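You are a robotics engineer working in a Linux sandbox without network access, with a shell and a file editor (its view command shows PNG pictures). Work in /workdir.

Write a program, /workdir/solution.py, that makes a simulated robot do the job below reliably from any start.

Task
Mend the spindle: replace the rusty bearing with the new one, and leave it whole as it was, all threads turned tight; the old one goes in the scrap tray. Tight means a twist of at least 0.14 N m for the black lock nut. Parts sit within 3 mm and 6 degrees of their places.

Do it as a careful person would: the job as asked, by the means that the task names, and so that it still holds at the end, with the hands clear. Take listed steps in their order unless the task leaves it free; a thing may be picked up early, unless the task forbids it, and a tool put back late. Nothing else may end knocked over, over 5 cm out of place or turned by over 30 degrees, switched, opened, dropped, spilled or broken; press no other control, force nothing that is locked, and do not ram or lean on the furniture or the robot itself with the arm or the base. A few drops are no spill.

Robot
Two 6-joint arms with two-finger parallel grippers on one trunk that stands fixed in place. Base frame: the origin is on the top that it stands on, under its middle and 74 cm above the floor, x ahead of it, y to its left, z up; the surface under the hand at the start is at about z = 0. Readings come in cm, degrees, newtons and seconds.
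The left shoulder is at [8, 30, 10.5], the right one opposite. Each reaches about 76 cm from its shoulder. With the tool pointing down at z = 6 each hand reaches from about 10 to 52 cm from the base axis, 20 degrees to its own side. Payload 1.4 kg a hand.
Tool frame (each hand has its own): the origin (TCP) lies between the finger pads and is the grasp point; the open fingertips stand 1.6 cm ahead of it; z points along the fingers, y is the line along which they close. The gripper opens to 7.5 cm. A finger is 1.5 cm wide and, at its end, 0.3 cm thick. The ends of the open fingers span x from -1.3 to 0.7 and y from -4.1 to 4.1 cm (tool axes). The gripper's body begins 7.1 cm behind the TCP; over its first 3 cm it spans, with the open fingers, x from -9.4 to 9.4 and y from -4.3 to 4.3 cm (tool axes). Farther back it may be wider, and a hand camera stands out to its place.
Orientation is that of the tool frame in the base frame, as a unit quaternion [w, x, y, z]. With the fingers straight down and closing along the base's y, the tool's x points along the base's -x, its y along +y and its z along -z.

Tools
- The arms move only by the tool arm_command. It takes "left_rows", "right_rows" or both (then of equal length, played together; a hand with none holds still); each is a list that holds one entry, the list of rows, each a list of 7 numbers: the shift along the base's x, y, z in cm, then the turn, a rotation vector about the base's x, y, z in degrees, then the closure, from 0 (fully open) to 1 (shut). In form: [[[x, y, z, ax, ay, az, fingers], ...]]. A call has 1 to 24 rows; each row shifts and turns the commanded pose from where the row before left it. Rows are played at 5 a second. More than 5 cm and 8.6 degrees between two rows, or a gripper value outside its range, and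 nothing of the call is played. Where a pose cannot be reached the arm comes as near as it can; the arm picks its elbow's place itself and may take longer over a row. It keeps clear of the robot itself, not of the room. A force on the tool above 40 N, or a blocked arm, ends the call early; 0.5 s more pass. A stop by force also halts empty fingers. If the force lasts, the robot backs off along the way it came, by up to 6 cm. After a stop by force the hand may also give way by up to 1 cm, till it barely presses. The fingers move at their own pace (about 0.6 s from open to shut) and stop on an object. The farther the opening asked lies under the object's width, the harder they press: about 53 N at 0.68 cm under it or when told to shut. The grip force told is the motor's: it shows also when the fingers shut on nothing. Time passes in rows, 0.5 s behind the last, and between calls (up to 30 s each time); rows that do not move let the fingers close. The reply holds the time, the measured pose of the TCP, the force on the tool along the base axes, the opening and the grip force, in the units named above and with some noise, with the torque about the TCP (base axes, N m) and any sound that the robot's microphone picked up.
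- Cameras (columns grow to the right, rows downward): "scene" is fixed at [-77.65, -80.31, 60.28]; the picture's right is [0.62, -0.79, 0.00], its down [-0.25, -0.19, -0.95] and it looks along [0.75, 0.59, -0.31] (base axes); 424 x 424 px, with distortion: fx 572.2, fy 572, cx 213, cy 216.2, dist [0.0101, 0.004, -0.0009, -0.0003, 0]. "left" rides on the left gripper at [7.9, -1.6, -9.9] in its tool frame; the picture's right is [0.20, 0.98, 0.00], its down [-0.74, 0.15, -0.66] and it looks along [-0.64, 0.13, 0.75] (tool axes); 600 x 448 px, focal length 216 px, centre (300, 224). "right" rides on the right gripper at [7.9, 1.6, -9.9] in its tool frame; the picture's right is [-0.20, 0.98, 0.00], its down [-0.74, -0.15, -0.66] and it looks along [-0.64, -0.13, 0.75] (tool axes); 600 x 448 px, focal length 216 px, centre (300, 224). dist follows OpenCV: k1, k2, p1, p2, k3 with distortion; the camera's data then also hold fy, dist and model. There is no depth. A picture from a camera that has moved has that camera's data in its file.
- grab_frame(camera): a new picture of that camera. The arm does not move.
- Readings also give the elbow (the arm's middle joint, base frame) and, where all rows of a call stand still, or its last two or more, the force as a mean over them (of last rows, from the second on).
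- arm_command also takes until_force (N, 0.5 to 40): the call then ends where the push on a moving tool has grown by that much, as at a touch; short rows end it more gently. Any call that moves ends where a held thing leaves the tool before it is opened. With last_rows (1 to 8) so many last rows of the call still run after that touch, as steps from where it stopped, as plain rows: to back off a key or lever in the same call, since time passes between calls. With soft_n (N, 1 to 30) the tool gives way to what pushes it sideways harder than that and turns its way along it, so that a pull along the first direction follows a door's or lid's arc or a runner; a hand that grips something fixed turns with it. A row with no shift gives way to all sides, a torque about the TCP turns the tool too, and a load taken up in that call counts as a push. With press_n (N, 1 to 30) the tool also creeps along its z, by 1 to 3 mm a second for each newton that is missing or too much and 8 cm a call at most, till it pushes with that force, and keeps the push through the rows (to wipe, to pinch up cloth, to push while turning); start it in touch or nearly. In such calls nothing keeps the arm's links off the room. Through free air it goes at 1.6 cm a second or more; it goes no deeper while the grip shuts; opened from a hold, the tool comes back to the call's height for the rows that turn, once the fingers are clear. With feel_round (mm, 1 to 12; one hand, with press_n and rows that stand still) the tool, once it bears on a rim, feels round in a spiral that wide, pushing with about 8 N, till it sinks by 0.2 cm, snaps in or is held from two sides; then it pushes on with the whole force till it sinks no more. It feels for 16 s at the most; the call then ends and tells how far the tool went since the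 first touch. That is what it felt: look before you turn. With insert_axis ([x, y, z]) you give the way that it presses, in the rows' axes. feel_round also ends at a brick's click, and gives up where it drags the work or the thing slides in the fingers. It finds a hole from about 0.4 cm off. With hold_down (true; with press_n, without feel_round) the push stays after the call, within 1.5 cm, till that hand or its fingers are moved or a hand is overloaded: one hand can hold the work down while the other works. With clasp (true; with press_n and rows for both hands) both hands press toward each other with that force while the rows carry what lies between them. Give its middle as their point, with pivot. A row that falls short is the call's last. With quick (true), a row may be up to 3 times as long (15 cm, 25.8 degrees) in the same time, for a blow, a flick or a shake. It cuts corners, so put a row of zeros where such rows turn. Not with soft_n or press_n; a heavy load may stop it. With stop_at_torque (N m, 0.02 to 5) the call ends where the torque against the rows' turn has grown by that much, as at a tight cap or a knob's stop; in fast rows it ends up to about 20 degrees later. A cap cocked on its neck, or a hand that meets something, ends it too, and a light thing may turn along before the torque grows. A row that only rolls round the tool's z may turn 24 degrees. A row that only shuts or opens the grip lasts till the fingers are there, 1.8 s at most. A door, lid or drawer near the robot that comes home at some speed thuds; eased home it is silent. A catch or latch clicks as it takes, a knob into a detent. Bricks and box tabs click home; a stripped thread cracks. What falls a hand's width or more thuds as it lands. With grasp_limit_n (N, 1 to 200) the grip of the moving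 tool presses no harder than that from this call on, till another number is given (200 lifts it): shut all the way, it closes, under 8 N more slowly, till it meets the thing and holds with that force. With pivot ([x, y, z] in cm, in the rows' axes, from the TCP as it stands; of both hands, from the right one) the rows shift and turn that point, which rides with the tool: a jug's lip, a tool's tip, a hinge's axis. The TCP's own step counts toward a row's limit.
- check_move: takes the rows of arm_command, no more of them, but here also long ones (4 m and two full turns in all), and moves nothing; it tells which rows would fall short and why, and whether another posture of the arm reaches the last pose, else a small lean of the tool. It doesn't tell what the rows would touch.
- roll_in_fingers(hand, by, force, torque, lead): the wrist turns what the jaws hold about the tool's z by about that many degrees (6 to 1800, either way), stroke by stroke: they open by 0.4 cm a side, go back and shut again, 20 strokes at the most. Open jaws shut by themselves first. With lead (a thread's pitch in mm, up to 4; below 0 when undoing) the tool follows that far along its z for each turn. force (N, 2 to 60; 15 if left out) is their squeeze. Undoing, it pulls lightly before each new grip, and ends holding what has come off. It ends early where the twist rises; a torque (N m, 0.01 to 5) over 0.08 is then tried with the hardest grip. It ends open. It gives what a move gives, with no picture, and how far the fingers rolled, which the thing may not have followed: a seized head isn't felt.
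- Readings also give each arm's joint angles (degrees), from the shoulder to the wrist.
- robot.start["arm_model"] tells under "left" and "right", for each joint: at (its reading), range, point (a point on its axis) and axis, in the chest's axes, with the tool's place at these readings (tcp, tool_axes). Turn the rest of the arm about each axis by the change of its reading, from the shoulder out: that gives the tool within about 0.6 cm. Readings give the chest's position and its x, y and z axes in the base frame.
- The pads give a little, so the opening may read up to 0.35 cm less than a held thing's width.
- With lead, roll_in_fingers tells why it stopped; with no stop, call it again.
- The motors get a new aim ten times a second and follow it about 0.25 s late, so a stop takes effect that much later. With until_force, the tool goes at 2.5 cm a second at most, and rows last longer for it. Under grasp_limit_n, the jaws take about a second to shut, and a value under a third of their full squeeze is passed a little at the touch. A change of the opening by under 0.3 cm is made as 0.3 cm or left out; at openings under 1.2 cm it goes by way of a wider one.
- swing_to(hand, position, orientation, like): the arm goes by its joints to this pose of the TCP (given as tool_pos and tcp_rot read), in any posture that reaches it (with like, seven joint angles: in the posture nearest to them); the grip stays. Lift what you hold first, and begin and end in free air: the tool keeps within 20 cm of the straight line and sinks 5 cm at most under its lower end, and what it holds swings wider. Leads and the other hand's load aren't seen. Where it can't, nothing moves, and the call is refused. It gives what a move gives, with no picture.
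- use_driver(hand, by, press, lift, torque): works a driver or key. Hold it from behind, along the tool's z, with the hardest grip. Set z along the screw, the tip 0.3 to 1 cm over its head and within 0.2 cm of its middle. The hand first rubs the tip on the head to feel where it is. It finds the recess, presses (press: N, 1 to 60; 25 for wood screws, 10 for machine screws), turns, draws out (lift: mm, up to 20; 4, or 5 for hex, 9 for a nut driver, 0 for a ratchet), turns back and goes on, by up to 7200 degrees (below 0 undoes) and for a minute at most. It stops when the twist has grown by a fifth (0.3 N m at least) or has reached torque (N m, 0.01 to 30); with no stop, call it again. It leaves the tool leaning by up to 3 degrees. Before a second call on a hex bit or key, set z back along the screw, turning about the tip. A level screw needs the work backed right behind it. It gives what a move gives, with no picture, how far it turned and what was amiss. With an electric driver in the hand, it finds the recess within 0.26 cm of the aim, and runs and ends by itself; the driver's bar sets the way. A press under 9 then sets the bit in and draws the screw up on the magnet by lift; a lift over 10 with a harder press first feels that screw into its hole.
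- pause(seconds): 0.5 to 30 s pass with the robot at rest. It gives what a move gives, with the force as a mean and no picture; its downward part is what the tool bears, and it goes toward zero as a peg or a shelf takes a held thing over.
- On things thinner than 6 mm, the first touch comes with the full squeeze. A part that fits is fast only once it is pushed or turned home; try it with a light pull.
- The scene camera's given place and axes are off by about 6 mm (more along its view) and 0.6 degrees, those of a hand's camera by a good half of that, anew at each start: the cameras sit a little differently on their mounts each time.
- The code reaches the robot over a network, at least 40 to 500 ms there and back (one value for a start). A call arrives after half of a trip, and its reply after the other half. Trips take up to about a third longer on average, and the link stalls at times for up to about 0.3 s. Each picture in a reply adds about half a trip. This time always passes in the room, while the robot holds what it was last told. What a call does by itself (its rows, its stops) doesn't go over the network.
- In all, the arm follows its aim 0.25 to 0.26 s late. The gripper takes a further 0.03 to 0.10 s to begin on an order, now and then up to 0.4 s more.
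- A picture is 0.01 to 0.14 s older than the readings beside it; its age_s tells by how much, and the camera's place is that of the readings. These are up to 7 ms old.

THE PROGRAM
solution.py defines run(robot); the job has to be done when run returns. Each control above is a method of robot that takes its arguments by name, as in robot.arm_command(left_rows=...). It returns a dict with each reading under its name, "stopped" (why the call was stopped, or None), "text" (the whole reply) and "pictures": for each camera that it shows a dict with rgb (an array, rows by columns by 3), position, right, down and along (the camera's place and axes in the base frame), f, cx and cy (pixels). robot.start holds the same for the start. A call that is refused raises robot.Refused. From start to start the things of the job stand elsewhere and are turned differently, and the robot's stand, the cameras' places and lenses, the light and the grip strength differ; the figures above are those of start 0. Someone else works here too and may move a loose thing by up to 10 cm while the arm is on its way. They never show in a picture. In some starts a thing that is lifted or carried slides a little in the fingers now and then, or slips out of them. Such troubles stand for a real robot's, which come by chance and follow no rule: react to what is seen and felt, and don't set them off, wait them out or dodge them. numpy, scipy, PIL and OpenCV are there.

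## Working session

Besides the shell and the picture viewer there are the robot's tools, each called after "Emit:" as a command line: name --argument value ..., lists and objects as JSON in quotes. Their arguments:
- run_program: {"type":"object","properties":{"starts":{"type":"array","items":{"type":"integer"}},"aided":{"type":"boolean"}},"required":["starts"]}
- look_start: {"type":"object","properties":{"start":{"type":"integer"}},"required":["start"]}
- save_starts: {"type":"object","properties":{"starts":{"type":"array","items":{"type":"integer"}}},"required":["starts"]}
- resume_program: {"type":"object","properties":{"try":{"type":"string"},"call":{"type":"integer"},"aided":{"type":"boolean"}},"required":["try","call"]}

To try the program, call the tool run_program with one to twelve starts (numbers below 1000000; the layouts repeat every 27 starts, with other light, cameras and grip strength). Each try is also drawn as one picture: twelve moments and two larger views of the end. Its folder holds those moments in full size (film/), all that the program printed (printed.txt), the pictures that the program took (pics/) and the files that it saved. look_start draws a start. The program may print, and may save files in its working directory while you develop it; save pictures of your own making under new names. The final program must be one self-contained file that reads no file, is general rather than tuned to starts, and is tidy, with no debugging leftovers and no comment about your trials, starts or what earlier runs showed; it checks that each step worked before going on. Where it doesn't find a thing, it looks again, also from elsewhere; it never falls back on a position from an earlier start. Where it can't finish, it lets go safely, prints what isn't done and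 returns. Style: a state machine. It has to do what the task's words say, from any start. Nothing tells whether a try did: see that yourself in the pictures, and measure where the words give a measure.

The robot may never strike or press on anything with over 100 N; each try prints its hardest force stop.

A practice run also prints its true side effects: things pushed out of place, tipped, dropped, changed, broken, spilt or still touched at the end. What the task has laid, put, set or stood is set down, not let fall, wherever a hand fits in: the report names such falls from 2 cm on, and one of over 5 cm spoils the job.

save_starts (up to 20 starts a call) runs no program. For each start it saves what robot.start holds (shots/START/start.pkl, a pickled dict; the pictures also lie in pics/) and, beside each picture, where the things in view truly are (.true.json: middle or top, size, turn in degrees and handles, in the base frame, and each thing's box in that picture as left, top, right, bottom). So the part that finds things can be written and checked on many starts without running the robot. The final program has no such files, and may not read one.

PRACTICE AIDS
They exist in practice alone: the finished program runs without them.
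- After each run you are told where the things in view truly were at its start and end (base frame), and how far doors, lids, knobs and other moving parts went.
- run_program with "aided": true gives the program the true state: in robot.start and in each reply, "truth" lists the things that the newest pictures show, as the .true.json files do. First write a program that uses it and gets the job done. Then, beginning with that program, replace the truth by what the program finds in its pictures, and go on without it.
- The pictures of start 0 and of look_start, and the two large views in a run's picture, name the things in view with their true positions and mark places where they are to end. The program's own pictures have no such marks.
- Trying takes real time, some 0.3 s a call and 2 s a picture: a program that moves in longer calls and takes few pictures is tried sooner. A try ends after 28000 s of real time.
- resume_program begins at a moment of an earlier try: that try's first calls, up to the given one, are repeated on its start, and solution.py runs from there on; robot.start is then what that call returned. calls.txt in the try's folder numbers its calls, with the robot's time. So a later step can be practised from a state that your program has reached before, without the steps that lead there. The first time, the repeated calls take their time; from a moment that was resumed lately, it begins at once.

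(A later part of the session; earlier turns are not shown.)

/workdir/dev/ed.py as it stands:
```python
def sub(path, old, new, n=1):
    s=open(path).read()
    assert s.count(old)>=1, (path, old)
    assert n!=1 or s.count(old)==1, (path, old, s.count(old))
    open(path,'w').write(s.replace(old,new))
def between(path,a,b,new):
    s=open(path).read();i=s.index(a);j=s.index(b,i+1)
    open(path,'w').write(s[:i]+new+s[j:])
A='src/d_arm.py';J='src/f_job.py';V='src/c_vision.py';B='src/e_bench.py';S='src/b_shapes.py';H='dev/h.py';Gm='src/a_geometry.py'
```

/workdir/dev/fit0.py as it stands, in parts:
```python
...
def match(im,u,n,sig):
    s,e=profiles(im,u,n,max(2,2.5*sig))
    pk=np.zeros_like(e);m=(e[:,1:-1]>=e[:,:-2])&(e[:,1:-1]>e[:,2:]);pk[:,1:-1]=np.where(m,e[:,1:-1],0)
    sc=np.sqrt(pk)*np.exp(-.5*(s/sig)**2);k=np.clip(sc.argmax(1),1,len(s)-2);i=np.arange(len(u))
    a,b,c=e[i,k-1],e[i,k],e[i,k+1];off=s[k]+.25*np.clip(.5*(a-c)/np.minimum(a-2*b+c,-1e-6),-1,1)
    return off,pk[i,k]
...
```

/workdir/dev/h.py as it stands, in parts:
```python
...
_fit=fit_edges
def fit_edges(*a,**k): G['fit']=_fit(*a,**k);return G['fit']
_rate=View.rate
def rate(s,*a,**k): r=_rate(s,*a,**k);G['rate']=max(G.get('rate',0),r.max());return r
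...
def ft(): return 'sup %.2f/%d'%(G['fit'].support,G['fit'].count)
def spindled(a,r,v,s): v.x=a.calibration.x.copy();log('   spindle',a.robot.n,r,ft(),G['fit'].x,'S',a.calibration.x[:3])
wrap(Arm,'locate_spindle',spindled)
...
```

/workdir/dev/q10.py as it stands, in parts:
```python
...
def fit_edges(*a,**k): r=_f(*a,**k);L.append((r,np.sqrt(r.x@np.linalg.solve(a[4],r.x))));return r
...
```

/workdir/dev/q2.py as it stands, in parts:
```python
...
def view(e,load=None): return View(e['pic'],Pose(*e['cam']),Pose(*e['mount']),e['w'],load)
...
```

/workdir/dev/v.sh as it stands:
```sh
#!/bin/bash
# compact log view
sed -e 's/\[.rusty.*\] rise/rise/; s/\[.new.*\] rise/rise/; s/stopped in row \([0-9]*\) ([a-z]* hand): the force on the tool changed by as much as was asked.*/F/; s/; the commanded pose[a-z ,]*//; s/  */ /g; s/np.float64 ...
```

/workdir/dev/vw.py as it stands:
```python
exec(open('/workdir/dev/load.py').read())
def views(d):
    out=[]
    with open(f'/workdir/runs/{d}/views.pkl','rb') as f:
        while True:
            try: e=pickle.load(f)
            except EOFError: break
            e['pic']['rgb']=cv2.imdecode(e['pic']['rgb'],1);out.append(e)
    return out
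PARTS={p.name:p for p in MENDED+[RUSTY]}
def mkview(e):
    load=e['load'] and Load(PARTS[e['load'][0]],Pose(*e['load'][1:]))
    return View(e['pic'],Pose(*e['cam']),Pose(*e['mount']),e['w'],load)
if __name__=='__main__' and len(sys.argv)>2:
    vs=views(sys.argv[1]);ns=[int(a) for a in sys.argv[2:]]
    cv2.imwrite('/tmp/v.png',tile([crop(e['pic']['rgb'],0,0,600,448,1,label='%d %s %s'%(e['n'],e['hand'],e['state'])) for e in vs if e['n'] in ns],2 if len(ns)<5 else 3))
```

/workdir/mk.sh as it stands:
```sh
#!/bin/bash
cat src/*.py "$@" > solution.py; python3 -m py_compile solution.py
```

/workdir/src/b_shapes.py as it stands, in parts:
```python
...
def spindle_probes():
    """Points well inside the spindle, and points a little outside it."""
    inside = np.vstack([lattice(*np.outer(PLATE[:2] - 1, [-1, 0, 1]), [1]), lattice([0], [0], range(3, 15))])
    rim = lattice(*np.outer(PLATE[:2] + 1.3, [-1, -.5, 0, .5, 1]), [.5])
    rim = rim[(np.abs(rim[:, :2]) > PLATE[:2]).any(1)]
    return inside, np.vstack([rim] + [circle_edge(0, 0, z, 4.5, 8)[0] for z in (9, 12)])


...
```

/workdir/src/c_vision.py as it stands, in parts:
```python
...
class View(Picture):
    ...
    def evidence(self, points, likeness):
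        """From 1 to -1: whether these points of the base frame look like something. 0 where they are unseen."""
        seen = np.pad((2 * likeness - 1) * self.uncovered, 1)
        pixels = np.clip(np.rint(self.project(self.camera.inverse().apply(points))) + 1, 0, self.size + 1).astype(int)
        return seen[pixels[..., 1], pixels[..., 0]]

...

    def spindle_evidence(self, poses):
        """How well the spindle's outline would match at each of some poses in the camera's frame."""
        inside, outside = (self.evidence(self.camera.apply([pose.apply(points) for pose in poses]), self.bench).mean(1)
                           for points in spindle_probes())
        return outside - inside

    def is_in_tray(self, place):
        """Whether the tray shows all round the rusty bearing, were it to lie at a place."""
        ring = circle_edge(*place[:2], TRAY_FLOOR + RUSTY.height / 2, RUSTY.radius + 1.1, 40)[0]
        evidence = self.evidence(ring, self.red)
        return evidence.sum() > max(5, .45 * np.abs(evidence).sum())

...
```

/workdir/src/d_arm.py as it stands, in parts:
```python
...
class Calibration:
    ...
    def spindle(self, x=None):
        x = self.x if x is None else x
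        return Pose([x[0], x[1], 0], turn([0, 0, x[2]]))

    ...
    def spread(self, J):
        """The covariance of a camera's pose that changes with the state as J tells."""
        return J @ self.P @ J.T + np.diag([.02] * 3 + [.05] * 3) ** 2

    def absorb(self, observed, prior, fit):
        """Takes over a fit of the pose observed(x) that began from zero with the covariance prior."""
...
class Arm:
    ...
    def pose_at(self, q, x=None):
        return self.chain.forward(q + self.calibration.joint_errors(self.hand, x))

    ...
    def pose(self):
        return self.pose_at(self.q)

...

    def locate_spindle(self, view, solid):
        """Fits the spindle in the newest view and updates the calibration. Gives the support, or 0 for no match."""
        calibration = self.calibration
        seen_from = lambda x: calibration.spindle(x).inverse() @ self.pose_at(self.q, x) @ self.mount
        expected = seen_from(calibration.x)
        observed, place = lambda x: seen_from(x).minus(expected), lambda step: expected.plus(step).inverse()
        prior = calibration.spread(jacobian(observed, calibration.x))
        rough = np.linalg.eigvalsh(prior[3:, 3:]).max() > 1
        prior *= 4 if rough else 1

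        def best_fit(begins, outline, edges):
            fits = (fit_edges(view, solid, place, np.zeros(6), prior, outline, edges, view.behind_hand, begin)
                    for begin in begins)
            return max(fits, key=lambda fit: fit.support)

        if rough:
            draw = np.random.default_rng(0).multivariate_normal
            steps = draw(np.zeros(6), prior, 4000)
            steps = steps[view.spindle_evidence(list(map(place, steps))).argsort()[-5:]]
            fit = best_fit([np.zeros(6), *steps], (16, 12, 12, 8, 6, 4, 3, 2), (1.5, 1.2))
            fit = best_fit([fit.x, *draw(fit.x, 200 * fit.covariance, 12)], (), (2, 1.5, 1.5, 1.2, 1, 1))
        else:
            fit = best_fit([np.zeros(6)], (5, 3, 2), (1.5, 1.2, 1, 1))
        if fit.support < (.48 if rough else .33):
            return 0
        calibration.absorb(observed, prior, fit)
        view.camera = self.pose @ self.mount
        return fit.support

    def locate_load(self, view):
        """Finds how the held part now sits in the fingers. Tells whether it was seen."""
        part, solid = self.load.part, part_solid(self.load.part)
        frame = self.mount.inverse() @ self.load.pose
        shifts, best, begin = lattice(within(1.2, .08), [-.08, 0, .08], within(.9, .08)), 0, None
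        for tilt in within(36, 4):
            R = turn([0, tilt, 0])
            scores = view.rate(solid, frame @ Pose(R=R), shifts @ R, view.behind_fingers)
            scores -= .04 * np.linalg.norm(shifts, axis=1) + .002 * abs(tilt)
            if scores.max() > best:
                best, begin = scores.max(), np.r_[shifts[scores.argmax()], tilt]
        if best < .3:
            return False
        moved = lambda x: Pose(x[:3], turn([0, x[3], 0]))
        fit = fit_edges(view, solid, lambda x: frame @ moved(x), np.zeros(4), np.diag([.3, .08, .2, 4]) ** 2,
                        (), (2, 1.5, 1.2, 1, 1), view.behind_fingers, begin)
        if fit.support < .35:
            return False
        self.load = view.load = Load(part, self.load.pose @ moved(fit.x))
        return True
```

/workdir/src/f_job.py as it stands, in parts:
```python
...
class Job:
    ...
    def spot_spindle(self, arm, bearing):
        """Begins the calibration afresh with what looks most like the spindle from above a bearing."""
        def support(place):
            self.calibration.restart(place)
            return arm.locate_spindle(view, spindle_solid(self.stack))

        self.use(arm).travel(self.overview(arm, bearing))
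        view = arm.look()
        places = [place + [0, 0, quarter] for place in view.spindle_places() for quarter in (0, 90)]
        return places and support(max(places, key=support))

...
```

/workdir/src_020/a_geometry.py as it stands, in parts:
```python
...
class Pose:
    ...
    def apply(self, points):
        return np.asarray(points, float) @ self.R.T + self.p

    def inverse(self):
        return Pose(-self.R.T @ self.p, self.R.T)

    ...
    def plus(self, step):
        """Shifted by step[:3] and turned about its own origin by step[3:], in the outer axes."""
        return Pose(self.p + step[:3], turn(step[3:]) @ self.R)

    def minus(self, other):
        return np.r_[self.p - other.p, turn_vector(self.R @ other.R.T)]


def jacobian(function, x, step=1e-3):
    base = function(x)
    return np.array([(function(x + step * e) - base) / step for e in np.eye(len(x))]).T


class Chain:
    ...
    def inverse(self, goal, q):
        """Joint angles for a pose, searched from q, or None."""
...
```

```bash
cd /workdir && export OMP_NUM_THREADS=1 OPENBLAS_NUM_THREADS=1 && python3 - <<'E'
exec(open('dev/ed.py').read())
between(A,'''    def locate_spindle(self, view, solid):''','''    def locate_load''','''    def locate_spindle(self, view, solid):
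        """Fits the spindle in the newest view and updates the calibration. Gives the support, or 0 for no match."""
        calibration = self.calibration
        seen_from = lambda x: calibration.spindle(x).inverse() @ self.pose_at(self.q, x) @ self.mount
        expected = seen_from(calibration.x)
        observed = lambda x: seen_from(x).minus(expected)
        prior = calibration.spread(jacobian(observed, calibration.x))
        rough = np.linalg.eigvalsh(prior[3:, 3:]).max() > 1
        prior *= 4 if rough else 1
        fit = view.fit_spindle(solid, lambda step: expected.plus(step).inverse(), prior, rough)
        if fit.count < 200 or fit.support < (.48 if rough else .33):
            return 0
        calibration.absorb(observed, prior, fit)
        view.camera = self.pose @ self.mount
        return fit.support

''')
between(V,'''    def spindle_evidence(self, poses):''','''    def is_in_tray''','''    def fit_spindle(self, solid, place, prior, rough):
        """Fits the spindle, whose pose in the camera's frame is place(x). A rough prior is tried at many points."""
        def best_fit(begins, outline, edges):
            fits = (fit_edges(self, solid, place, np.zeros(6), prior, outline, edges, self.behind_hand, begin)
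                    for begin in begins)
            return max(fits, key=lambda fit: fit.support)

        if not rough:
            return best_fit([np.zeros(6)], (5, 3, 2), (1.5, 1.2, 1, 1))
        draw = np.random.default_rng(0).multivariate_normal
        guesses = draw(np.zeros(6), prior, 4000)
        poses = [self.camera @ place(guess) for guess in guesses]
        inside, outside = (self.evidence([pose.apply(points) for pose in poses], self.bench).mean(1)
                           for points in spindle_probes())
        fit = best_fit([np.zeros(6), *guesses[np.argsort(inside - outside)[:5]]], (16, 12, 12, 8, 6, 4, 3, 2), (1.5, 1.2))
        return best_fit([fit.x, *draw(fit.x, 200 * fit.covariance, 12)], (), (2, 1.5, 1.5, 1.2, 1, 1))

''')
sub(J,"return places and support(max(places, key=support))","return places and support(max(places, key=support)) and support(self.calibration.x[:3])")
sub(H,"G['fit']=_fit(*a,**k);return G['fit']","G['fit']=_fit(*a,**k);return G['fit']\nwrap(View,'fit_spindle',lambda v,r,*a:G.update(fit=r))")
sub(H,"a.robot.n,r,ft(),G['fit'].x,'S'","a.robot.n,r>0,ft(),G['fit'].x,'S'")
E
python3 dev/q10.py b | cut -c1-140 | grep -E "start(28|1019) |^\["; ./mk.sh dev/h.py
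```

```text
017_start28 left 0.42>0.78 d1.41 | 0.36>0.78 d1.41 | 0.39>0.78 d1.42 | 0.34>0.78 d1.42 | 0.43>0.78 d1.48
020_start1019 left 0.13>0.71 d3.93 | 0.07>0.71 d3.95 | 0.68>0.71 d3.92 | 0.02>0.70 d3.95 | 0.56>0.71 d3.93
[0.81 1.  ]
```

Emit:
run_program --starts '[1019,39,1003,1036,1016,1002,46,49,51,52,55,56]' --aided false

```text
start 1019: the program ran to its end; ended at 1200 s after 569 calls; force stops 0; side effects: none; picture: runs/021_start1019/film.png
truly, at the start (base frame, cm): new bearing middle [16.6, 23.5, 0.7], turned 79.0 degrees; steel spacer sleeve middle [14.0, 5.0, 9.3], turned -90.0 degrees; red bearing middle [14.0, 5.0, 10.6], turned -90.0 degrees; black flinger ring middle [14.0, 5.0, 11.7], turned -90.0 degrees; toothed pulley middle [14.0, 5.0, 12.9], turned -90.0 degrees; brass thrust collar middle [14.0, 5.0, 14.1], turned -90.0 degrees; black lock nut middle [14.0, 5.0, 15.2], turned -90.0 degrees; rusty bearing middle [14.0, 5.0, 7.9], turned -90.0 degrees; scrap top [21.0, -25.0, 0.4], turned -90.0 degrees; scrap tray middle [21.0, -25.0, 1.5], turned -90.0 degrees; yellow-marked valve body middle [34.5, -43.0, 2.5], turned -90.0 degrees; oil can middle [47.0, 50.0, 9.3], turned -90.0 degrees; leaflet middle [44.7, -6.6, 13.3], turned -78.0 degrees
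truly, at the end (base frame, cm): new bearing middle [14.0, 5.0, 7.9], turned 1.0 degrees; black flinger ring middle [14.0, 5.0, 11.7], turned -81.0 degrees; toothed pulley middle [14.0, 5.0, 12.9], turned -90.0 degrees; brass thrust collar middle [14.0, 5.0, 14.1], turned -90.0 degrees; black lock nut middle [14.0, 5.0, 15.2], turned 168.0 degrees; rusty bearing middle [20.8, -25.3, 1.1], turned -169.0 degrees; scrap top [21.0, -25.0, 0.4], turned -90.0 degrees; scrap tray middle [21.0, -25.0, 1.5], turned -90.0 degrees; yellow-marked valve body middle [34.5, -43.0, 2.5], turned -90.0 degrees; oil can middle [47.0, 50.0, 9.3], turned -90.0 degrees; leaflet middle [44.7, -6.6, 13.3], turned -78.0 degrees
pick: the left arm was stopped on its way
pick: the flinger ring is not where it was
The spindle is mended and the rusty bearing is in the scrap tray.

start 39: the program ran to its end; ended at 1137 s after 593 calls; force stops 0; side effects: none; picture: runs/021_start39/film.png
truly, at the start (base frame, cm): new bearing middle [13.7, 23.9, 0.7], turned -85.0 degrees; steel spacer sleeve middle [14.0, 5.0, 9.3], turned -90.0 degrees; red bearing middle [14.0, 5.0, 10.6], turned -90.0 degrees; black flinger ring middle [14.0, 5.0, 11.7], turned -90.0 degrees; toothed pulley middle [14.0, 5.0, 12.9], turned -90.0 degrees; brass thrust collar middle [14.0, 5.0, 14.1], turned -90.0 degrees; black lock nut middle [14.0, 5.0, 15.2], turned -90.0 degrees; rusty bearing middle [14.0, 5.0, 7.9], turned -90.0 degrees; scrap top [21.0, -25.0, 0.4], turned -90.0 degrees; yellow-marked valve body middle [34.5, -43.0, 2.5], turned -90.0 degrees; leaflet middle [44.9, 17.0, 13.3], turned -92.0 degrees; scrap tray middle [21.0, -25.0, 1.5], turned -90.0 degrees; oil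 can middle [47.0, 50.0, 9.3], turned -90.0 degrees
truly, at the end (base frame, cm): new bearing middle [14.0, 5.0, 7.9], turned -151.0 degrees; steel spacer sleeve middle [14.0, 5.0, 9.3], turned -87.0 degrees; red bearing middle [14.0, 5.0, 10.6], turned -58.0 degrees; black flinger ring middle [14.0, 5.0, 11.7], turned -43.0 degrees; toothed pulley middle [14.0, 5.0, 12.9], turned 21.0 degrees; brass thrust collar middle [14.0, 5.0, 14.1], turned 33.0 degrees; black lock nut middle [14.0, 5.0, 15.2], turned 121.0 degrees; rusty bearing middle [21.0, -25.0, 1.1], turned -168.0 degrees; scrap top [21.0, -25.0, 0.4], turned -90.0 degrees; scrap tray middle [21.0, -25.0, 1.5], turned -90.0 degrees; yellow-marked valve body middle [34.5, -43.0, 2.5], turned -90.0 degrees; leaflet middle [44.9, 17.0, 13.3], turned -92.0 degrees; oil can middle [47.0, 50.0, 9.3], turned -90.0 degrees
The spindle is mended and the rusty bearing is in the scrap tray.

start 1003: the program ran to its end; ended at 1144 s after 540 calls; force stops 0; side effects: none; picture: runs/021_start1003/film.png
truly, at the start (base frame, cm): new bearing middle [23.3, 3.6, 0.7], turned -91.0 degrees; steel spacer sleeve middle [14.0, -10.0, 9.3], turned -90.0 degrees; red bearing middle [14.0, -10.0, 10.6], turned -90.0 degrees; black flinger ring middle [14.0, -10.0, 11.7], turned -90.0 degrees; toothed pulley middle [14.0, -10.0, 12.9], turned -90.0 degrees; brass thrust collar middle [14.0, -10.0, 14.1], turned -90.0 degrees; black lock nut middle [14.0, -10.0, 15.2], turned -90.0 degrees; rusty bearing middle [14.0, -10.0, 7.9], turned -90.0 degrees; scrap top [21.0, -40.0, 0.4], turned -90.0 degrees; oil can middle [47.0, 35.0, 9.3], turned -90.0 degrees; scrap tray middle [21.0,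 -40.0, 1.5], turned -90.0 degrees; leaflet middle [42.8, -10.8, 13.3], turned -81.0 degrees; yellow-marked valve body middle [34.5, -58.0, 2.5], turned -90.0 degrees
truly, at the end (base frame, cm): new bearing middle [14.0, -10.0, 7.9], turned -123.0 degrees; steel spacer sleeve middle [14.0, -10.0, 9.3], turned -104.0 degrees; red bearing middle [14.0, -10.0, 10.6], turned -91.0 degrees; black flinger ring middle [14.0, -10.0, 11.7], turned -93.0 degrees; toothed pulley middle [14.0, -10.0, 12.9], turned -92.0 degrees; brass thrust collar middle [14.0, -10.0, 14.1], turned -92.0 degrees; black lock nut middle [14.0, -10.0, 15.2], turned 170.0 degrees; rusty bearing middle [20.6, -40.0, 1.1], turned 148.0 degrees; scrap top [21.0, -40.0, 0.4], turned -90.0 degrees; scrap tray middle [21.0, -40.0, 1.5], turned -90.0 degrees; oil can middle [47.0, 35.0, 9.3], turned -90.0 degrees; leaflet middle [42.8, -10.8, 13.3], turned -81.0 degrees; yellow-marked valve body middle [34.5, -58.0, 2.5], turned -90.0 degrees
pick: the new bearing has left the fingers
put_on: the left arm was stopped on its way
The spindle is mended and the rusty bearing is in the scrap tray.

start 1036: the program ran to its end; ended at 1032 s after 571 calls; force stops 0; side effects: none; picture: runs/021_start1036/film.png
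truly, at the start (base frame, cm): new bearing middle [27.1, 1.3, 0.7], turned -159.0 degrees; steel spacer sleeve middle [14.0, -5.0, 9.3], turned -90.0 degrees; red bearing middle [14.0, -5.0, 10.6], turned -90.0 degrees; black flinger ring middle [14.0, -5.0, 11.7], turned -90.0 degrees; toothed pulley middle [14.0, -5.0, 12.9], turned -90.0 degrees; brass thrust collar middle [14.0, -5.0, 14.1], turned -90.0 degrees; black lock nut middle [14.0, -5.0, 15.2], turned -90.0 degrees; rusty bearing middle [14.0, -5.0, 7.9], turned -90.0 degrees; scrap top [21.0, -35.0, 0.4], turned -90.0 degrees; oil can middle [47.0, 40.0, 9.3], turned -90.0 degrees; scrap tray middle [21.0, -35.0, 1.5], turned -90.0 degrees; yellow-marked valve body middle [34.5, -53.0, 2.5], turned -90.0 degrees; leaflet middle [45.3, -4.5, 13.3], turned -83.0 degrees
truly, at the end (base frame, cm): new bearing middle [14.0, -5.0, 7.9], turned -120.0 degrees; steel spacer sleeve middle [14.0, -5.0, 9.3], turned -110.0 degrees; red bearing middle [14.0, -5.0, 10.6], turned -87.0 degrees; black flinger ring middle [14.0, -5.0, 11.7], turned -87.0 degrees; toothed pulley middle [14.0, -5.0, 12.9], turned -87.0 degrees; brass thrust collar middle [14.0, -5.0, 14.1], turned -89.0 degrees; black lock nut middle [14.0, -5.0, 15.2], turned 164.0 degrees; rusty bearing middle [20.5, -35.1, 1.1], turned 155.0 degrees; scrap top [21.0, -35.0, 0.4], turned -90.0 degrees; scrap tray middle [21.0, -35.0, 1.5], turned -90.0 degrees; oil can middle [47.0, 40.0, 9.3], turned -90.0 degrees; yellow-marked valve body middle [34.5, -53.0, 2.5], turned -90.0 degrees; leaflet middle [45.8, -4.4, 13.3], turned -84.0 degrees
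take_off: the toothed pulley did not come clear of the shaft
pick: the new bearing is not where it was
pick: the right arm was stopped on its way
pick: the right arm was stopped on its way
The spindle is mended and the rusty bearing is in the scrap tray.

start 1016: the program ran to its end; ended at 945 s after 516 calls; force stops 0; side effects: none; picture: runs/021_start1016/film.png
truly, at the start (base frame, cm): new bearing middle [6.9, 10.6, 0.7], turned -30.0 degrees; steel spacer sleeve middle [14.0, -5.0, 9.3], turned -90.0 degrees; red bearing middle [14.0, -5.0, 10.6], turned -90.0 degrees; black flinger ring middle [14.0, -5.0, 11.7], turned -90.0 degrees; toothed pulley middle [14.0, -5.0, 12.9], turned -90.0 degrees; brass thrust collar middle [14.0, -5.0, 14.1], turned -90.0 degrees; black lock nut middle [14.0, -5.0, 15.2], turned -90.0 degrees; rusty bearing middle [14.0, -5.0, 7.9], turned -90.0 degrees; scrap top [21.0, -35.0, 0.4], turned -90.0 degrees; oil can middle [47.0, 40.0, 9.3], turned -90.0 degrees; scrap tray middle [21.0, -35.0, 1.5], turned -90.0 degrees; yellow-marked valve body middle [34.5, -53.0, 2.5], turned -90.0 degrees; leaflet middle [33.3, -2.7, 13.3], turned -89.0 degrees
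truly, at the end (base frame, cm): new bearing middle [14.0, -5.0, 7.9], turned -40.0 degrees; steel spacer sleeve middle [14.0, -5.0, 9.3], turned -90.0 degrees; red bearing middle [14.0, -5.0, 10.6], turned -90.0 degrees; black flinger ring middle [14.0, -5.0, 11.7], turned -92.0 degrees; toothed pulley middle [14.0, -5.0, 12.9], turned -91.0 degrees; brass thrust collar middle [14.0, -5.0, 14.1], turned -91.0 degrees; black lock nut middle [14.0, -5.0, 15.2], turned 174.0 degrees; rusty bearing middle [20.6, -35.2, 1.1], turned 158.0 degrees; scrap top [21.0, -35.0, 0.4], turned -90.0 degrees; scrap tray middle [21.0, -35.0, 1.5], turned -90.0 degrees; oil can middle [47.0, 40.0, 9.3], turned -90.0 degrees; leaflet middle [33.3, -2.7, 13.3], turned -89.0 degrees; yellow-marked valve body middle [34.5, -53.0, 2.5], turned -90.0 degrees
The spindle is mended and the rusty bearing is in the scrap tray.

start 1002: the program ran to its end; ended at 979 s after 535 calls; force stops 0; side effects: none; picture: runs/021_start1002/film.png
truly, at the start (base frame, cm): new bearing middle [4.9, 14.9, 0.7], turned -21.0 degrees; steel spacer sleeve middle [14.0, 5.0, 9.3], turned -90.0 degrees; red bearing middle [14.0, 5.0, 10.6], turned -90.0 degrees; black flinger ring middle [14.0, 5.0, 11.7], turned -90.0 degrees; toothed pulley middle [14.0, 5.0, 12.9], turned -90.0 degrees; brass thrust collar middle [14.0, 5.0, 14.1], turned -90.0 degrees; black lock nut middle [14.0, 5.0, 15.2], turned -90.0 degrees; rusty bearing middle [14.0, 5.0, 7.9], turned -90.0 degrees; scrap top [21.0, -25.0, 0.4], turned -90.0 degrees; scrap tray middle [21.0, -25.0, 1.5], turned -90.0 degrees; yellow-marked valve body middle [34.5, -43.0, 2.5], turned -90.0 degrees; oil can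 middle [47.0, 50.0, 9.3], turned -90.0 degrees; leaflet middle [40.8, -3.0, 13.3], turned -82.0 degrees
truly, at the end (base frame, cm): new bearing middle [14.0, 5.0, 7.9], turned -20.0 degrees; steel spacer sleeve middle [14.0, 5.0, 9.3], turned -87.0 degrees; red bearing middle [14.0, 5.0, 10.6], turned -88.0 degrees; black flinger ring middle [14.0, 5.0, 11.7], turned -90.0 degrees; toothed pulley middle [14.0, 5.0, 12.9], turned -88.0 degrees; brass thrust collar middle [14.0, 5.0, 14.1], turned -89.0 degrees; black lock nut middle [14.0, 5.0, 15.2], turned 163.0 degrees; rusty bearing middle [21.0, -25.2, 1.1], turned 176.0 degrees; scrap top [21.0, -25.0, 0.4], turned -90.0 degrees; scrap tray middle [21.0, -25.0, 1.5], turned -90.0 degrees; yellow-marked valve body middle [34.5, -43.0, 2.5], turned -90.0 degrees; oil can middle [47.0, 50.0, 9.3], turned -90.0 degrees; leaflet middle [40.8, -3.0, 13.3], turned -82.0 degrees
The spindle is mended and the rusty bearing is in the scrap tray.

start 46: the program ran to its end; ended at 990 s after 532 calls; force stops 0; side effects: none; picture: runs/021_start46/film.png
truly, at the start (base frame, cm): new bearing middle [21.2, 5.2, 0.7], turned 179.0 degrees; steel spacer sleeve middle [14.0, -5.0, 9.3], turned -90.0 degrees; red bearing middle [14.0, -5.0, 10.6], turned -90.0 degrees; black flinger ring middle [14.0, -5.0, 11.7], turned -90.0 degrees; toothed pulley middle [14.0, -5.0, 12.9], turned -90.0 degrees; brass thrust collar middle [14.0, -5.0, 14.1], turned -90.0 degrees; black lock nut middle [14.0, -5.0, 15.2], turned -90.0 degrees; rusty bearing middle [14.0, -5.0, 7.9], turned -90.0 degrees; scrap top [21.0, -35.0, 0.4], turned -90.0 degrees; oil can middle [47.0, 40.0, 9.3], turned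 -90.0 degrees; scrap tray middle [21.0, -35.0, 1.5], turned -90.0 degrees; yellow-marked valve body middle [34.5, -53.0, 2.5], turned -90.0 degrees; leaflet middle [46.3, -3.9, 13.3], turned -96.0 degrees
truly, at the end (base frame, cm): new bearing middle [14.0, -5.0, 7.9], turned 161.0 degrees; steel spacer sleeve middle [14.0, -5.0, 9.3], turned -90.0 degrees; red bearing middle [14.0, -5.0, 10.6], turned -89.0 degrees; black flinger ring middle [14.0, -5.0, 11.7], turned -92.0 degrees; toothed pulley middle [14.0, -5.0, 12.9], turned -90.0 degrees; brass thrust collar middle [14.0, -5.0, 14.1], turned -90.0 degrees; black lock nut middle [14.0, -5.0, 15.2], turned 163.0 degrees; rusty bearing middle [20.6, -35.0, 1.1], turned 158.0 degrees; scrap top [21.0, -35.0, 0.4], turned -90.0 degrees; scrap tray middle [21.0, -35.0, 1.5], turned -90.0 degrees; oil can middle [47.0, 40.0, 9.3], turned -90.0 degrees; yellow-marked valve body middle [34.5, -53.0, 2.5], turned -90.0 degrees; leaflet middle [46.3, -3.9, 13.3], turned -96.0 degrees
The spindle is mended and the rusty bearing is in the scrap tray.

start 49: the program ran to its end; ended at 969 s after 556 calls; force stops 0; side effects: none; picture: runs/021_start49/film.png
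truly, at the start (base frame, cm): new bearing middle [23.7, 15.6, 0.7], turned -34.0 degrees; steel spacer sleeve middle [14.0, 5.0, 9.3], turned -90.0 degrees; red bearing middle [14.0, 5.0, 10.6], turned -90.0 degrees; black flinger ring middle [14.0, 5.0, 11.7], turned -90.0 degrees; toothed pulley middle [14.0, 5.0, 12.9], turned -90.0 degrees; brass thrust collar middle [14.0, 5.0, 14.1], turned -90.0 degrees; black lock nut middle [14.0, 5.0, 15.2], turned -90.0 degrees; rusty bearing middle [14.0, 5.0, 7.9], turned -90.0 degrees; yellow-marked valve body middle [34.5, -43.0, 2.5], turned -90.0 degrees; leaflet middle [41.6, 13.9, 13.3], turned -93.0 degrees; scrap tray middle [21.0, -25.0, 1.5], turned -90.0 degrees; oil can middle [47.0, 50.0, 9.3], turned -90.0 degrees
truly, at the end (base frame, cm): new bearing middle [14.0, 5.0, 7.9], turned -68.0 degrees; black flinger ring middle [14.0, 5.0, 11.7], turned -151.0 degrees; toothed pulley middle [14.0, 5.0, 12.9], turned -151.0 degrees; brass thrust collar middle [14.0, 5.0, 14.1], turned -151.0 degrees; black lock nut middle [14.0, 5.0, 15.2], turned 170.0 degrees; rusty bearing middle [21.0, -25.1, 1.1], turned 176.0 degrees; scrap top [21.0, -25.0, 0.4], turned -90.0 degrees; scrap tray middle [21.0, -25.0, 1.5], turned -90.0 degrees; yellow-marked valve body middle [34.5, -43.0, 2.5], turned -90.0 degrees; leaflet middle [41.6, 13.9, 13.3], turned -93.0 degrees; oil can middle [47.0, 50.0, 9.3], turned -90.0 degrees
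take_off: the fingers did not get round the flinger ring
pick: the spacer sleeve is not where it was
The spindle is mended and the rusty bearing is in the scrap tray.

start 51: the program ran to its end; ended at 1016 s after 508 calls; force stops 0; side effects: none; picture: runs/021_start51/film.png
truly, at the start (base frame, cm): new bearing middle [12.7, 13.6, 0.7], turned -10.0 degrees; steel spacer sleeve middle [14.0, -5.0, 9.3], turned -90.0 degrees; red bearing middle [14.0, -5.0, 10.6], turned -90.0 degrees; black flinger ring middle [14.0, -5.0, 11.7], turned -90.0 degrees; toothed pulley middle [14.0, -5.0, 12.9], turned -90.0 degrees; brass thrust collar middle [14.0, -5.0, 14.1], turned -90.0 degrees; black lock nut middle [14.0, -5.0, 15.2], turned -90.0 degrees; rusty bearing middle [14.0, -5.0, 7.9], turned -90.0 degrees; scrap top [21.0, -35.0, 0.4], turned -90.0 degrees; oil can middle [47.0, 40.0, 9.3], turned -90.0 degrees; scrap tray middle [21.0, -35.0, 1.5], turned -90.0 degrees; yellow-marked valve body middle [34.5, -53.0, 2.5], turned -90.0 degrees; leaflet middle [37.5, 3.3, 13.3], turned -90.0 degrees
truly, at the end (base frame, cm): new bearing middle [14.0, -5.0, 7.9], turned -42.0 degrees; steel spacer sleeve middle [14.0, -5.0, 9.3], turned -95.0 degrees; red bearing middle [14.0, -5.0, 10.6], turned -124.0 degrees; black flinger ring middle [14.0, -5.0, 11.7], turned -125.0 degrees; toothed pulley middle [14.0, -5.0, 12.9], turned -127.0 degrees; brass thrust collar middle [14.0, -5.0, 14.1], turned -127.0 degrees; black lock nut middle [14.0, -5.0, 15.2], turned -47.0 degrees; rusty bearing middle [20.8, -35.2, 1.1], turned 139.0 degrees; scrap top [21.0, -35.0, 0.4], turned -90.0 degrees; scrap tray middle [21.0, -35.0,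 1.5], turned -90.0 degrees; yellow-marked valve body middle [34.5, -53.0, 2.5], turned -90.0 degrees; leaflet middle [37.5, 3.3, 13.3], turned -90.0 degrees
The spindle is mended and the rusty bearing is in the scrap tray.

start 52: the program ran to its end; ended at 912 s after 524 calls; force stops 0; side effects: none; picture: runs/021_start52/film.png
truly, at the start (base frame, cm): new bearing middle [16.1, 23.9, 0.7], turned 75.0 degrees; steel spacer sleeve middle [14.0, 5.0, 9.3], turned -90.0 degrees; red bearing middle [14.0, 5.0, 10.6], turned -90.0 degrees; black flinger ring middle [14.0, 5.0, 11.7], turned -90.0 degrees; toothed pulley middle [14.0, 5.0, 12.9], turned -90.0 degrees; brass thrust collar middle [14.0, 5.0, 14.1], turned -90.0 degrees; black lock nut middle [14.0, 5.0, 15.2], turned -90.0 degrees; rusty bearing middle [14.0, 5.0, 7.9], turned -90.0 degrees; yellow-marked valve body middle [34.5, -43.0, 2.5], turned -90.0 degrees; leaflet middle [41.6, 14.6, 13.3], turned -99.0 degrees; scrap tray middle [21.0, -25.0, 1.5], turned -90.0 degrees; oil can middle [47.0, 50.0, 9.3], turned -90.0 degrees
truly, at the end (base frame, cm): new bearing middle [14.0, 5.0, 7.9], turned 0.0 degrees; steel spacer sleeve middle [14.0, 5.0, 9.3], turned -94.0 degrees; red bearing middle [14.0, 5.0, 10.6], turned -88.0 degrees; black flinger ring middle [14.0, 5.0, 11.7], turned -89.0 degrees; toothed pulley middle [14.0, 5.0, 12.9], turned -89.0 degrees; brass thrust collar middle [14.0, 5.0, 14.1], turned -88.0 degrees; black lock nut middle [14.0, 5.0, 15.2], turned 159.0 degrees; rusty bearing middle [21.2, -25.0, 1.1], turned -168.0 degrees; scrap top [21.0, -25.0, 0.4], turned -90.0 degrees; scrap tray middle [21.0, -25.0, 1.5], turned -90.0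 degrees; yellow-marked valve body middle [34.5, -43.0, 2.5], turned -90.0 degrees; leaflet middle [41.6, 14.6, 13.3], turned -99.0 degrees; oil can middle [47.0, 50.0, 9.3], turned -90.0 degrees
The spindle is mended and the rusty bearing is in the scrap tray.

start 55: the program ran to its end; ended at 959 s after 515 calls; force stops 0; side effects: none; picture: runs/021_start55/film.png
truly, at the start (base frame, cm): new bearing middle [7.5, 8.2, 0.7], turned 159.0 degrees; steel spacer sleeve middle [14.0, -5.0, 9.3], turned -90.0 degrees; red bearing middle [14.0, -5.0, 10.6], turned -90.0 degrees; black flinger ring middle [14.0, -5.0, 11.7], turned -90.0 degrees; toothed pulley middle [14.0, -5.0, 12.9], turned -90.0 degrees; brass thrust collar middle [14.0, -5.0, 14.1], turned -90.0 degrees; black lock nut middle [14.0, -5.0, 15.2], turned -90.0 degrees; rusty bearing middle [14.0, -5.0, 7.9], turned -90.0 degrees; scrap top [21.0, -35.0, 0.4], turned -90.0 degrees; oil can middle [47.0, 40.0, 9.3], turned -90.0 degrees; scrap tray middle [21.0, -35.0, 1.5], turned -90.0 degrees; leaflet middle [45.0, -8.4, 13.3], turned -102.0 degrees; yellow-marked valve body middle [34.5, -53.0, 2.5], turned -90.0 degrees
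truly, at the end (base frame, cm): new bearing middle [14.0, -5.0, 7.9], turned 147.0 degrees; steel spacer sleeve middle [14.0, -5.0, 9.3], turned -93.0 degrees; red bearing middle [14.0, -5.0, 10.6], turned -123.0 degrees; black flinger ring middle [14.0, -5.0, 11.7], turned -123.0 degrees; toothed pulley middle [14.0, -5.0, 12.9], turned -132.0 degrees; brass thrust collar middle [14.0, -5.0, 14.1], turned -129.0 degrees; black lock nut middle [14.0, -5.0, 15.2], turned 173.0 degrees; rusty bearing middle [20.6, -35.3, 1.1], turned 155.0 degrees; scrap top [21.0, -35.0, 0.4], turned -90.0 degrees; scrap tray middle [21.0, -35.0, 1.5], turned -90.0 degrees; oil can middle [47.0, 40.0, 9.3], turned -90.0 degrees; yellow-marked valve body middle [34.5, -53.0, 2.5], turned -90.0 degrees; leaflet middle [45.0, -8.4, 13.3], turned -102.0 degrees
The spindle is mended and the rusty bearing is in the scrap tray.

start 56: the program ran to its end; ended at 1049 s after 562 calls; force stops 0; side effects: none; picture: runs/021_start56/film.png
truly, at the start (base frame, cm): new bearing middle [5.1, 15.5, 0.7], turned 68.0 degrees; steel spacer sleeve middle [14.0, -5.0, 9.3], turned -90.0 degrees; red bearing middle [14.0, -5.0, 10.6], turned -90.0 degrees; black flinger ring middle [14.0, -5.0, 11.7], turned -90.0 degrees; toothed pulley middle [14.0, -5.0, 12.9], turned -90.0 degrees; brass thrust collar middle [14.0, -5.0, 14.1], turned -90.0 degrees; black lock nut middle [14.0, -5.0, 15.2], turned -90.0 degrees; rusty bearing middle [14.0, -5.0, 7.9], turned -90.0 degrees; scrap top [21.0, -35.0, 0.4], turned -90.0 degrees; oil can middle [47.0, 40.0, 9.3], turned -90.0 degrees; scrap tray middle [21.0, -35.0, 1.5], turned -90.0 degrees; yellow-marked valve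 body middle [34.5, -53.0, 2.5], turned -90.0 degrees; leaflet middle [43.7, 6.1, 13.3], turned -95.0 degrees
truly, at the end (base frame, cm): new bearing middle [14.0, -5.0, 7.9], turned 65.0 degrees; steel spacer sleeve middle [14.0, -5.0, 9.3], turned -91.0 degrees; red bearing middle [14.0, -5.0, 10.6], turned -122.0 degrees; black flinger ring middle [14.0, -5.0, 11.7], turned -135.0 degrees; toothed pulley middle [14.0, -5.0, 12.9], turned -135.0 degrees; brass thrust collar middle [14.0, -5.0, 14.1], turned -135.0 degrees; black lock nut middle [14.0, -5.0, 15.2], turned 163.0 degrees; rusty bearing middle [20.3, -35.0, 1.1], turned 155.0 degrees; scrap top [21.0, -35.0, 0.4], turned -90.0 degrees; scrap tray middle [21.0, -35.0, 1.5], turned -90.0 degrees; oil can middle [47.0, 40.0, 9.3], turned -90.0 degrees; yellow-marked valve body middle [34.5, -53.0, 2.5], turned -90.0 degrees; leaflet middle [43.7, 6.1, 13.3], turned -95.0 degrees
pick: the fingers did not get round the new bearing
pick: the red bearing is not where it was
The spindle is mended and the rusty bearing is in the scrap tray.
```

```bash
cd /workdir; cp -r src src_021; for s in 1019 1036; do echo "#### $s"; dev/v.sh runs/021_start$s/log.txt | grep -B6 -A3 -E "stopped on its way|did not come clear" | cut -c1-250; done; echo "#### 49"; dev/v.sh runs/021_start49/log.txt | grep -B8 -A1 "did not get round" | cut -c1-170; echo "### 56"; dev/v.sh runs/021_start56/log.txt | grep -B16 -A6 "did not get round" | cut -c1-200
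```

```text
#### 1019
 in_tray True [21.9 -24.82 0.32] 40.0 40.0
== pick call 237 t 569.0 right [] rise 0.00 load None cpu 48
 plan (25, (-90.0)) call 248
 match 250 new bearing [14.2 24.47 -0.07] from [14.72 24.57 -0.25] rate 0.86 sup 0.82/191 
 STOP 251 None ["left hand out of reach, approached as far as the arm can: row 3 (row 3: the arm would meet the robot's body; short by 0.7 cm and 0.0 degrees)"]
 slide 251 False None miss [0.08 0.03 1.23] tcp [14.57 24.93 6.3] lag [0. 0. 0.] F [0.4 0.5 0.7] w 6.47/0
!!! pick: the left arm was stopped on its way
== recover call 251 t 587.4 left [] rise 0.00 load None cpu 49
 slide 253 True 25 miss [-0.01 0. -0.01] tcp [14.53 24.91 6.2] lag [0.04 0.01 0.1] F [1.6 0.4 2.] w 7.29/0
== pick call 253 t 591.0 left [] rise 0.00 load None cpu 49
#### 1036
 settle 131 1 miss [0.02 0.01 -0.04]
 grip toothed pulley dw -0.17 [-0.12 0. 1.26] pitch 24.9
 slide 133 False 14 miss [-0.03 -0.04 -4.98] load-S [-0.05 -0.01 12.11] lag [-0.56 0.44 0.2] F [0.4 -4.4 3.6] w 4.43/54
 slide 134 False 18 miss [-0.03 -0.05 -4.91] load-S [-0.05 0.05 12.16] lag [-0.56 0.44 0.21] F [0. -1.9 1.4] w 4.39/53
 slide 135 False 22 miss [-0.04 -0.05 -4.82] load-S [-0.09 0.19 12.21] lag [-0.53 0.39 0.37] F [-1.1 -0.9 1.] w 4.39/53
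 held 136 True rate 0.60 sup 0.69/95 [-0.08 -0.01 0.23 -6.22] p [-0.15 -0.01 1.02] pitch 18.7 load-S [-0.09 0.15 12.45] lag [-0.53 0.39 0.37] F [-1.1 -0.9 1.] w 4.39/53 
!!! take_off: the toothed pulley did not come clear of the shaft
== recover call 136 t 293.1 left rise 0.00 load toothed pulley cpu 32
 STOP 137 None ['left hand out of reach, approached as far as the arm can: row 7 (row 7: joint 4 at its end (1 is at the shoulder); short by 0.8 cm and 0.0 degrees)']
 slide 137 False 25 miss [0.05 -0.15 -2.56] load-S [-0.12 0.27 14.96] lag [0. 0. 0.] F [-0.6 -1.4 -2.1] w 4.36/51
--
== find_part call 243 t 487.8 left [] rise 0.00 load None cpu 40
 match 245 new bearing [24.28 -3.15 -0.13] from [24.33 -3.36 0.] rate 0.84 sup 0.67/191 
== pick call 245 t 489.5 left [] rise 0.00 load None cpu 40
 plan (-24, (-50.0)) call 247
 STOP 248 None ['right hand out of reach, approached as far as the arm can: row 4 (row 4: joint 4 at its end (1 is at the shoulder); short by 1.9 cm and 3.0 degrees)']
 slide 248 False None miss [-1.2 -21.49 10.9] tcp [23.31 -24.62 20.27] lag [0. 0. 0.] F [-1.4 -1.8 -2.9] w 6.52/0
!!! pick: the right arm was stopped on its way
== recover call 248 t 496.3 right [] rise 0.00 load None cpu 40
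 slide 250 True 25 miss [0. 0.01 -0.] tcp [23.32 -24.5 20.31] lag [-0.01 -0.12 -0.03] F [-0.6 -0.2 -1.] w 7.31/0
== pick call 250 t 499.3 right [] rise 0.00 load None cpu 40
 plan (-24, (-50.0)) call 251
 STOP 252 None ['right hand out of reach, approached as far as the arm can: row 2 (row 2: joint 4 at its end (1 is at the shoulder); short by 1.1 cm and 2.0 degrees)']
 slide 252 False None miss [-1.37 -19.33 10.62] tcp [23.14 -22.46 19.99] lag [0. 0. 0.] F [-1.4 -1.4 -3.3] w 6.52/0
!!! pick: the right arm was stopped on its way
== recover call 252 t 500.8 right [] rise 0.00 load None cpu 40
 slide 254 True 25 miss [0.01 0.01 0.01] tcp [23.24 -22.42 20.03] lag [-0.09 -0.04 -0.04] F [-2.5 -2.1 -2.6] w 7.31/0
== pick call 254 t 503.8 right [] rise 0.00 load None cpu 41
#### 49
== take_off call 135 t 289.9 left rise 0.00 load None cpu 33
 spindle 138 True sup 0.73/568 [0.02 0.08 0.02 0.17 -0.09 -0.04] S [14. 5.13 0.18]
 shaft 138 flinger ring [0. 0. 11.2] rate 0.79 
 slide 139 True 15 miss [-0.03 0.08 -0.49] tcp-S [-0.19 0.58 13.9] lag [-0.04 -0.26 -0.08] F [1.4 0.5 2.5] w 6.50/0
 spindle 140 True sup 0.71/615 [0.09 0.09 -0.06 0.12 0.05 0.1] S [13.99 5.14 0.19]
 settle 140 0 miss [0.06 0.18 -0.18]
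 slide 141 True 12 miss [0.03 0.12 -0.57] tcp-S [-0.13 0.62 12.41] lag [-0.14 -0.26 -0.04] F [0.2 0.6 1.9] w 6.50/0
 settle 145 4 miss [-0.2 0.19 -0.4]
!!! take_off: the fingers did not get round the flinger ring
== recover call 145 t 306.8 left rise 0.00 load None cpu 33
### 56
 in_tray True [19.89 -35.68 0.09] 40.0 40.0
== pick call 220 t 480.0 right [] rise 0.00 load None cpu 40
 plan (25, (95.0)) call 230
 match 232 new bearing [5.27 15.3 0.17] from [5.41 14.53 -0.15] rate 0.80 sup 0.77/190 
 match 234 new bearing [5.16 15.25 0.22] from [5.27 15.3 0.17] rate 0.80 sup 0.73/190 
 STOP 235 None ["left hand out of reach, approached as far as the arm can: row 1 (row 1: the arm would meet the robot's body; short by 1.8 cm and 2.0 degrees)"]
 STOP 236 None ["left hand out of reach, approached as far as the arm can: row 1 (row 1: the arm would meet the robot's body; short by 1.8 cm and 2.0 degrees)"]
 STOP 237 None ["left hand out of reach, approached as far as the arm can: row 1 (row 1: the arm would meet the robot's body; short by 2.0 cm and 2.0 degrees)"]
 settle 237 3 miss [-0. -0.39 1.42]
 STOP 238 None ["left hand out of reach, approached as far as the arm can: row 3 (row 3: the arm would meet the robot's body; short by 0.4 cm and 0.0 degrees)"]
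 slide 238 False 12 miss [-0.03 -0.46 3.] tcp [4.61 14.78 5.35] lag [0. 0. 0.] F [-0.3 -1.6 3.9] w 6.50/0
 STOP 239 None ["left hand out of reach, approached as far as the arm can: row 1 (row 1: the arm would meet the robot's body; short by 1.4 cm and 1.0 degrees)"]
 STOP 240 None ["left hand out of reach, approached as far as the arm can: row 1 (row 1: the arm would meet the robot's body; short by 1.4 cm and 1.0 degrees)"]
 STOP 241 None ["left hand out of reach, approached as far as the arm can: row 1 (row 1: the arm would meet the robot's body; short by 1.4 cm and 1.0 degrees)"]
 STOP 242 None ["left hand out of reach, approached as far as the arm can: row 1 (row 1: the arm would meet the robot's body; short by 1.4 cm and 1.0 degrees)"]
 settle 242 4 miss [-0.03 -0.45 2.99]
!!! pick: the fingers did not get round the new bearing
== recover call 242 t 505.2 left [] rise 0.00 load None cpu 41
 slide 244 True 25 miss [0. 0. -0.01] tcp [4.62 14.43 5.39] lag [-0.01 0.36 -0.05] F [-2.2 -1.6 3.4] w 7.28/0
== pick call 244 t 508.4 left [] rise 0.00 load None cpu 41
 plan (0, (20.0)) call 265
 match 267 new bearing [5.12 15.11 -0.03] from [5.16 15.25 0.22] rate 0.89 sup 0.79/190 
 match 269 new bearing [4.99 15.18 0.15] from [5.12 15.11 -0.03] rate 0.80 sup 0.79/190 
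```

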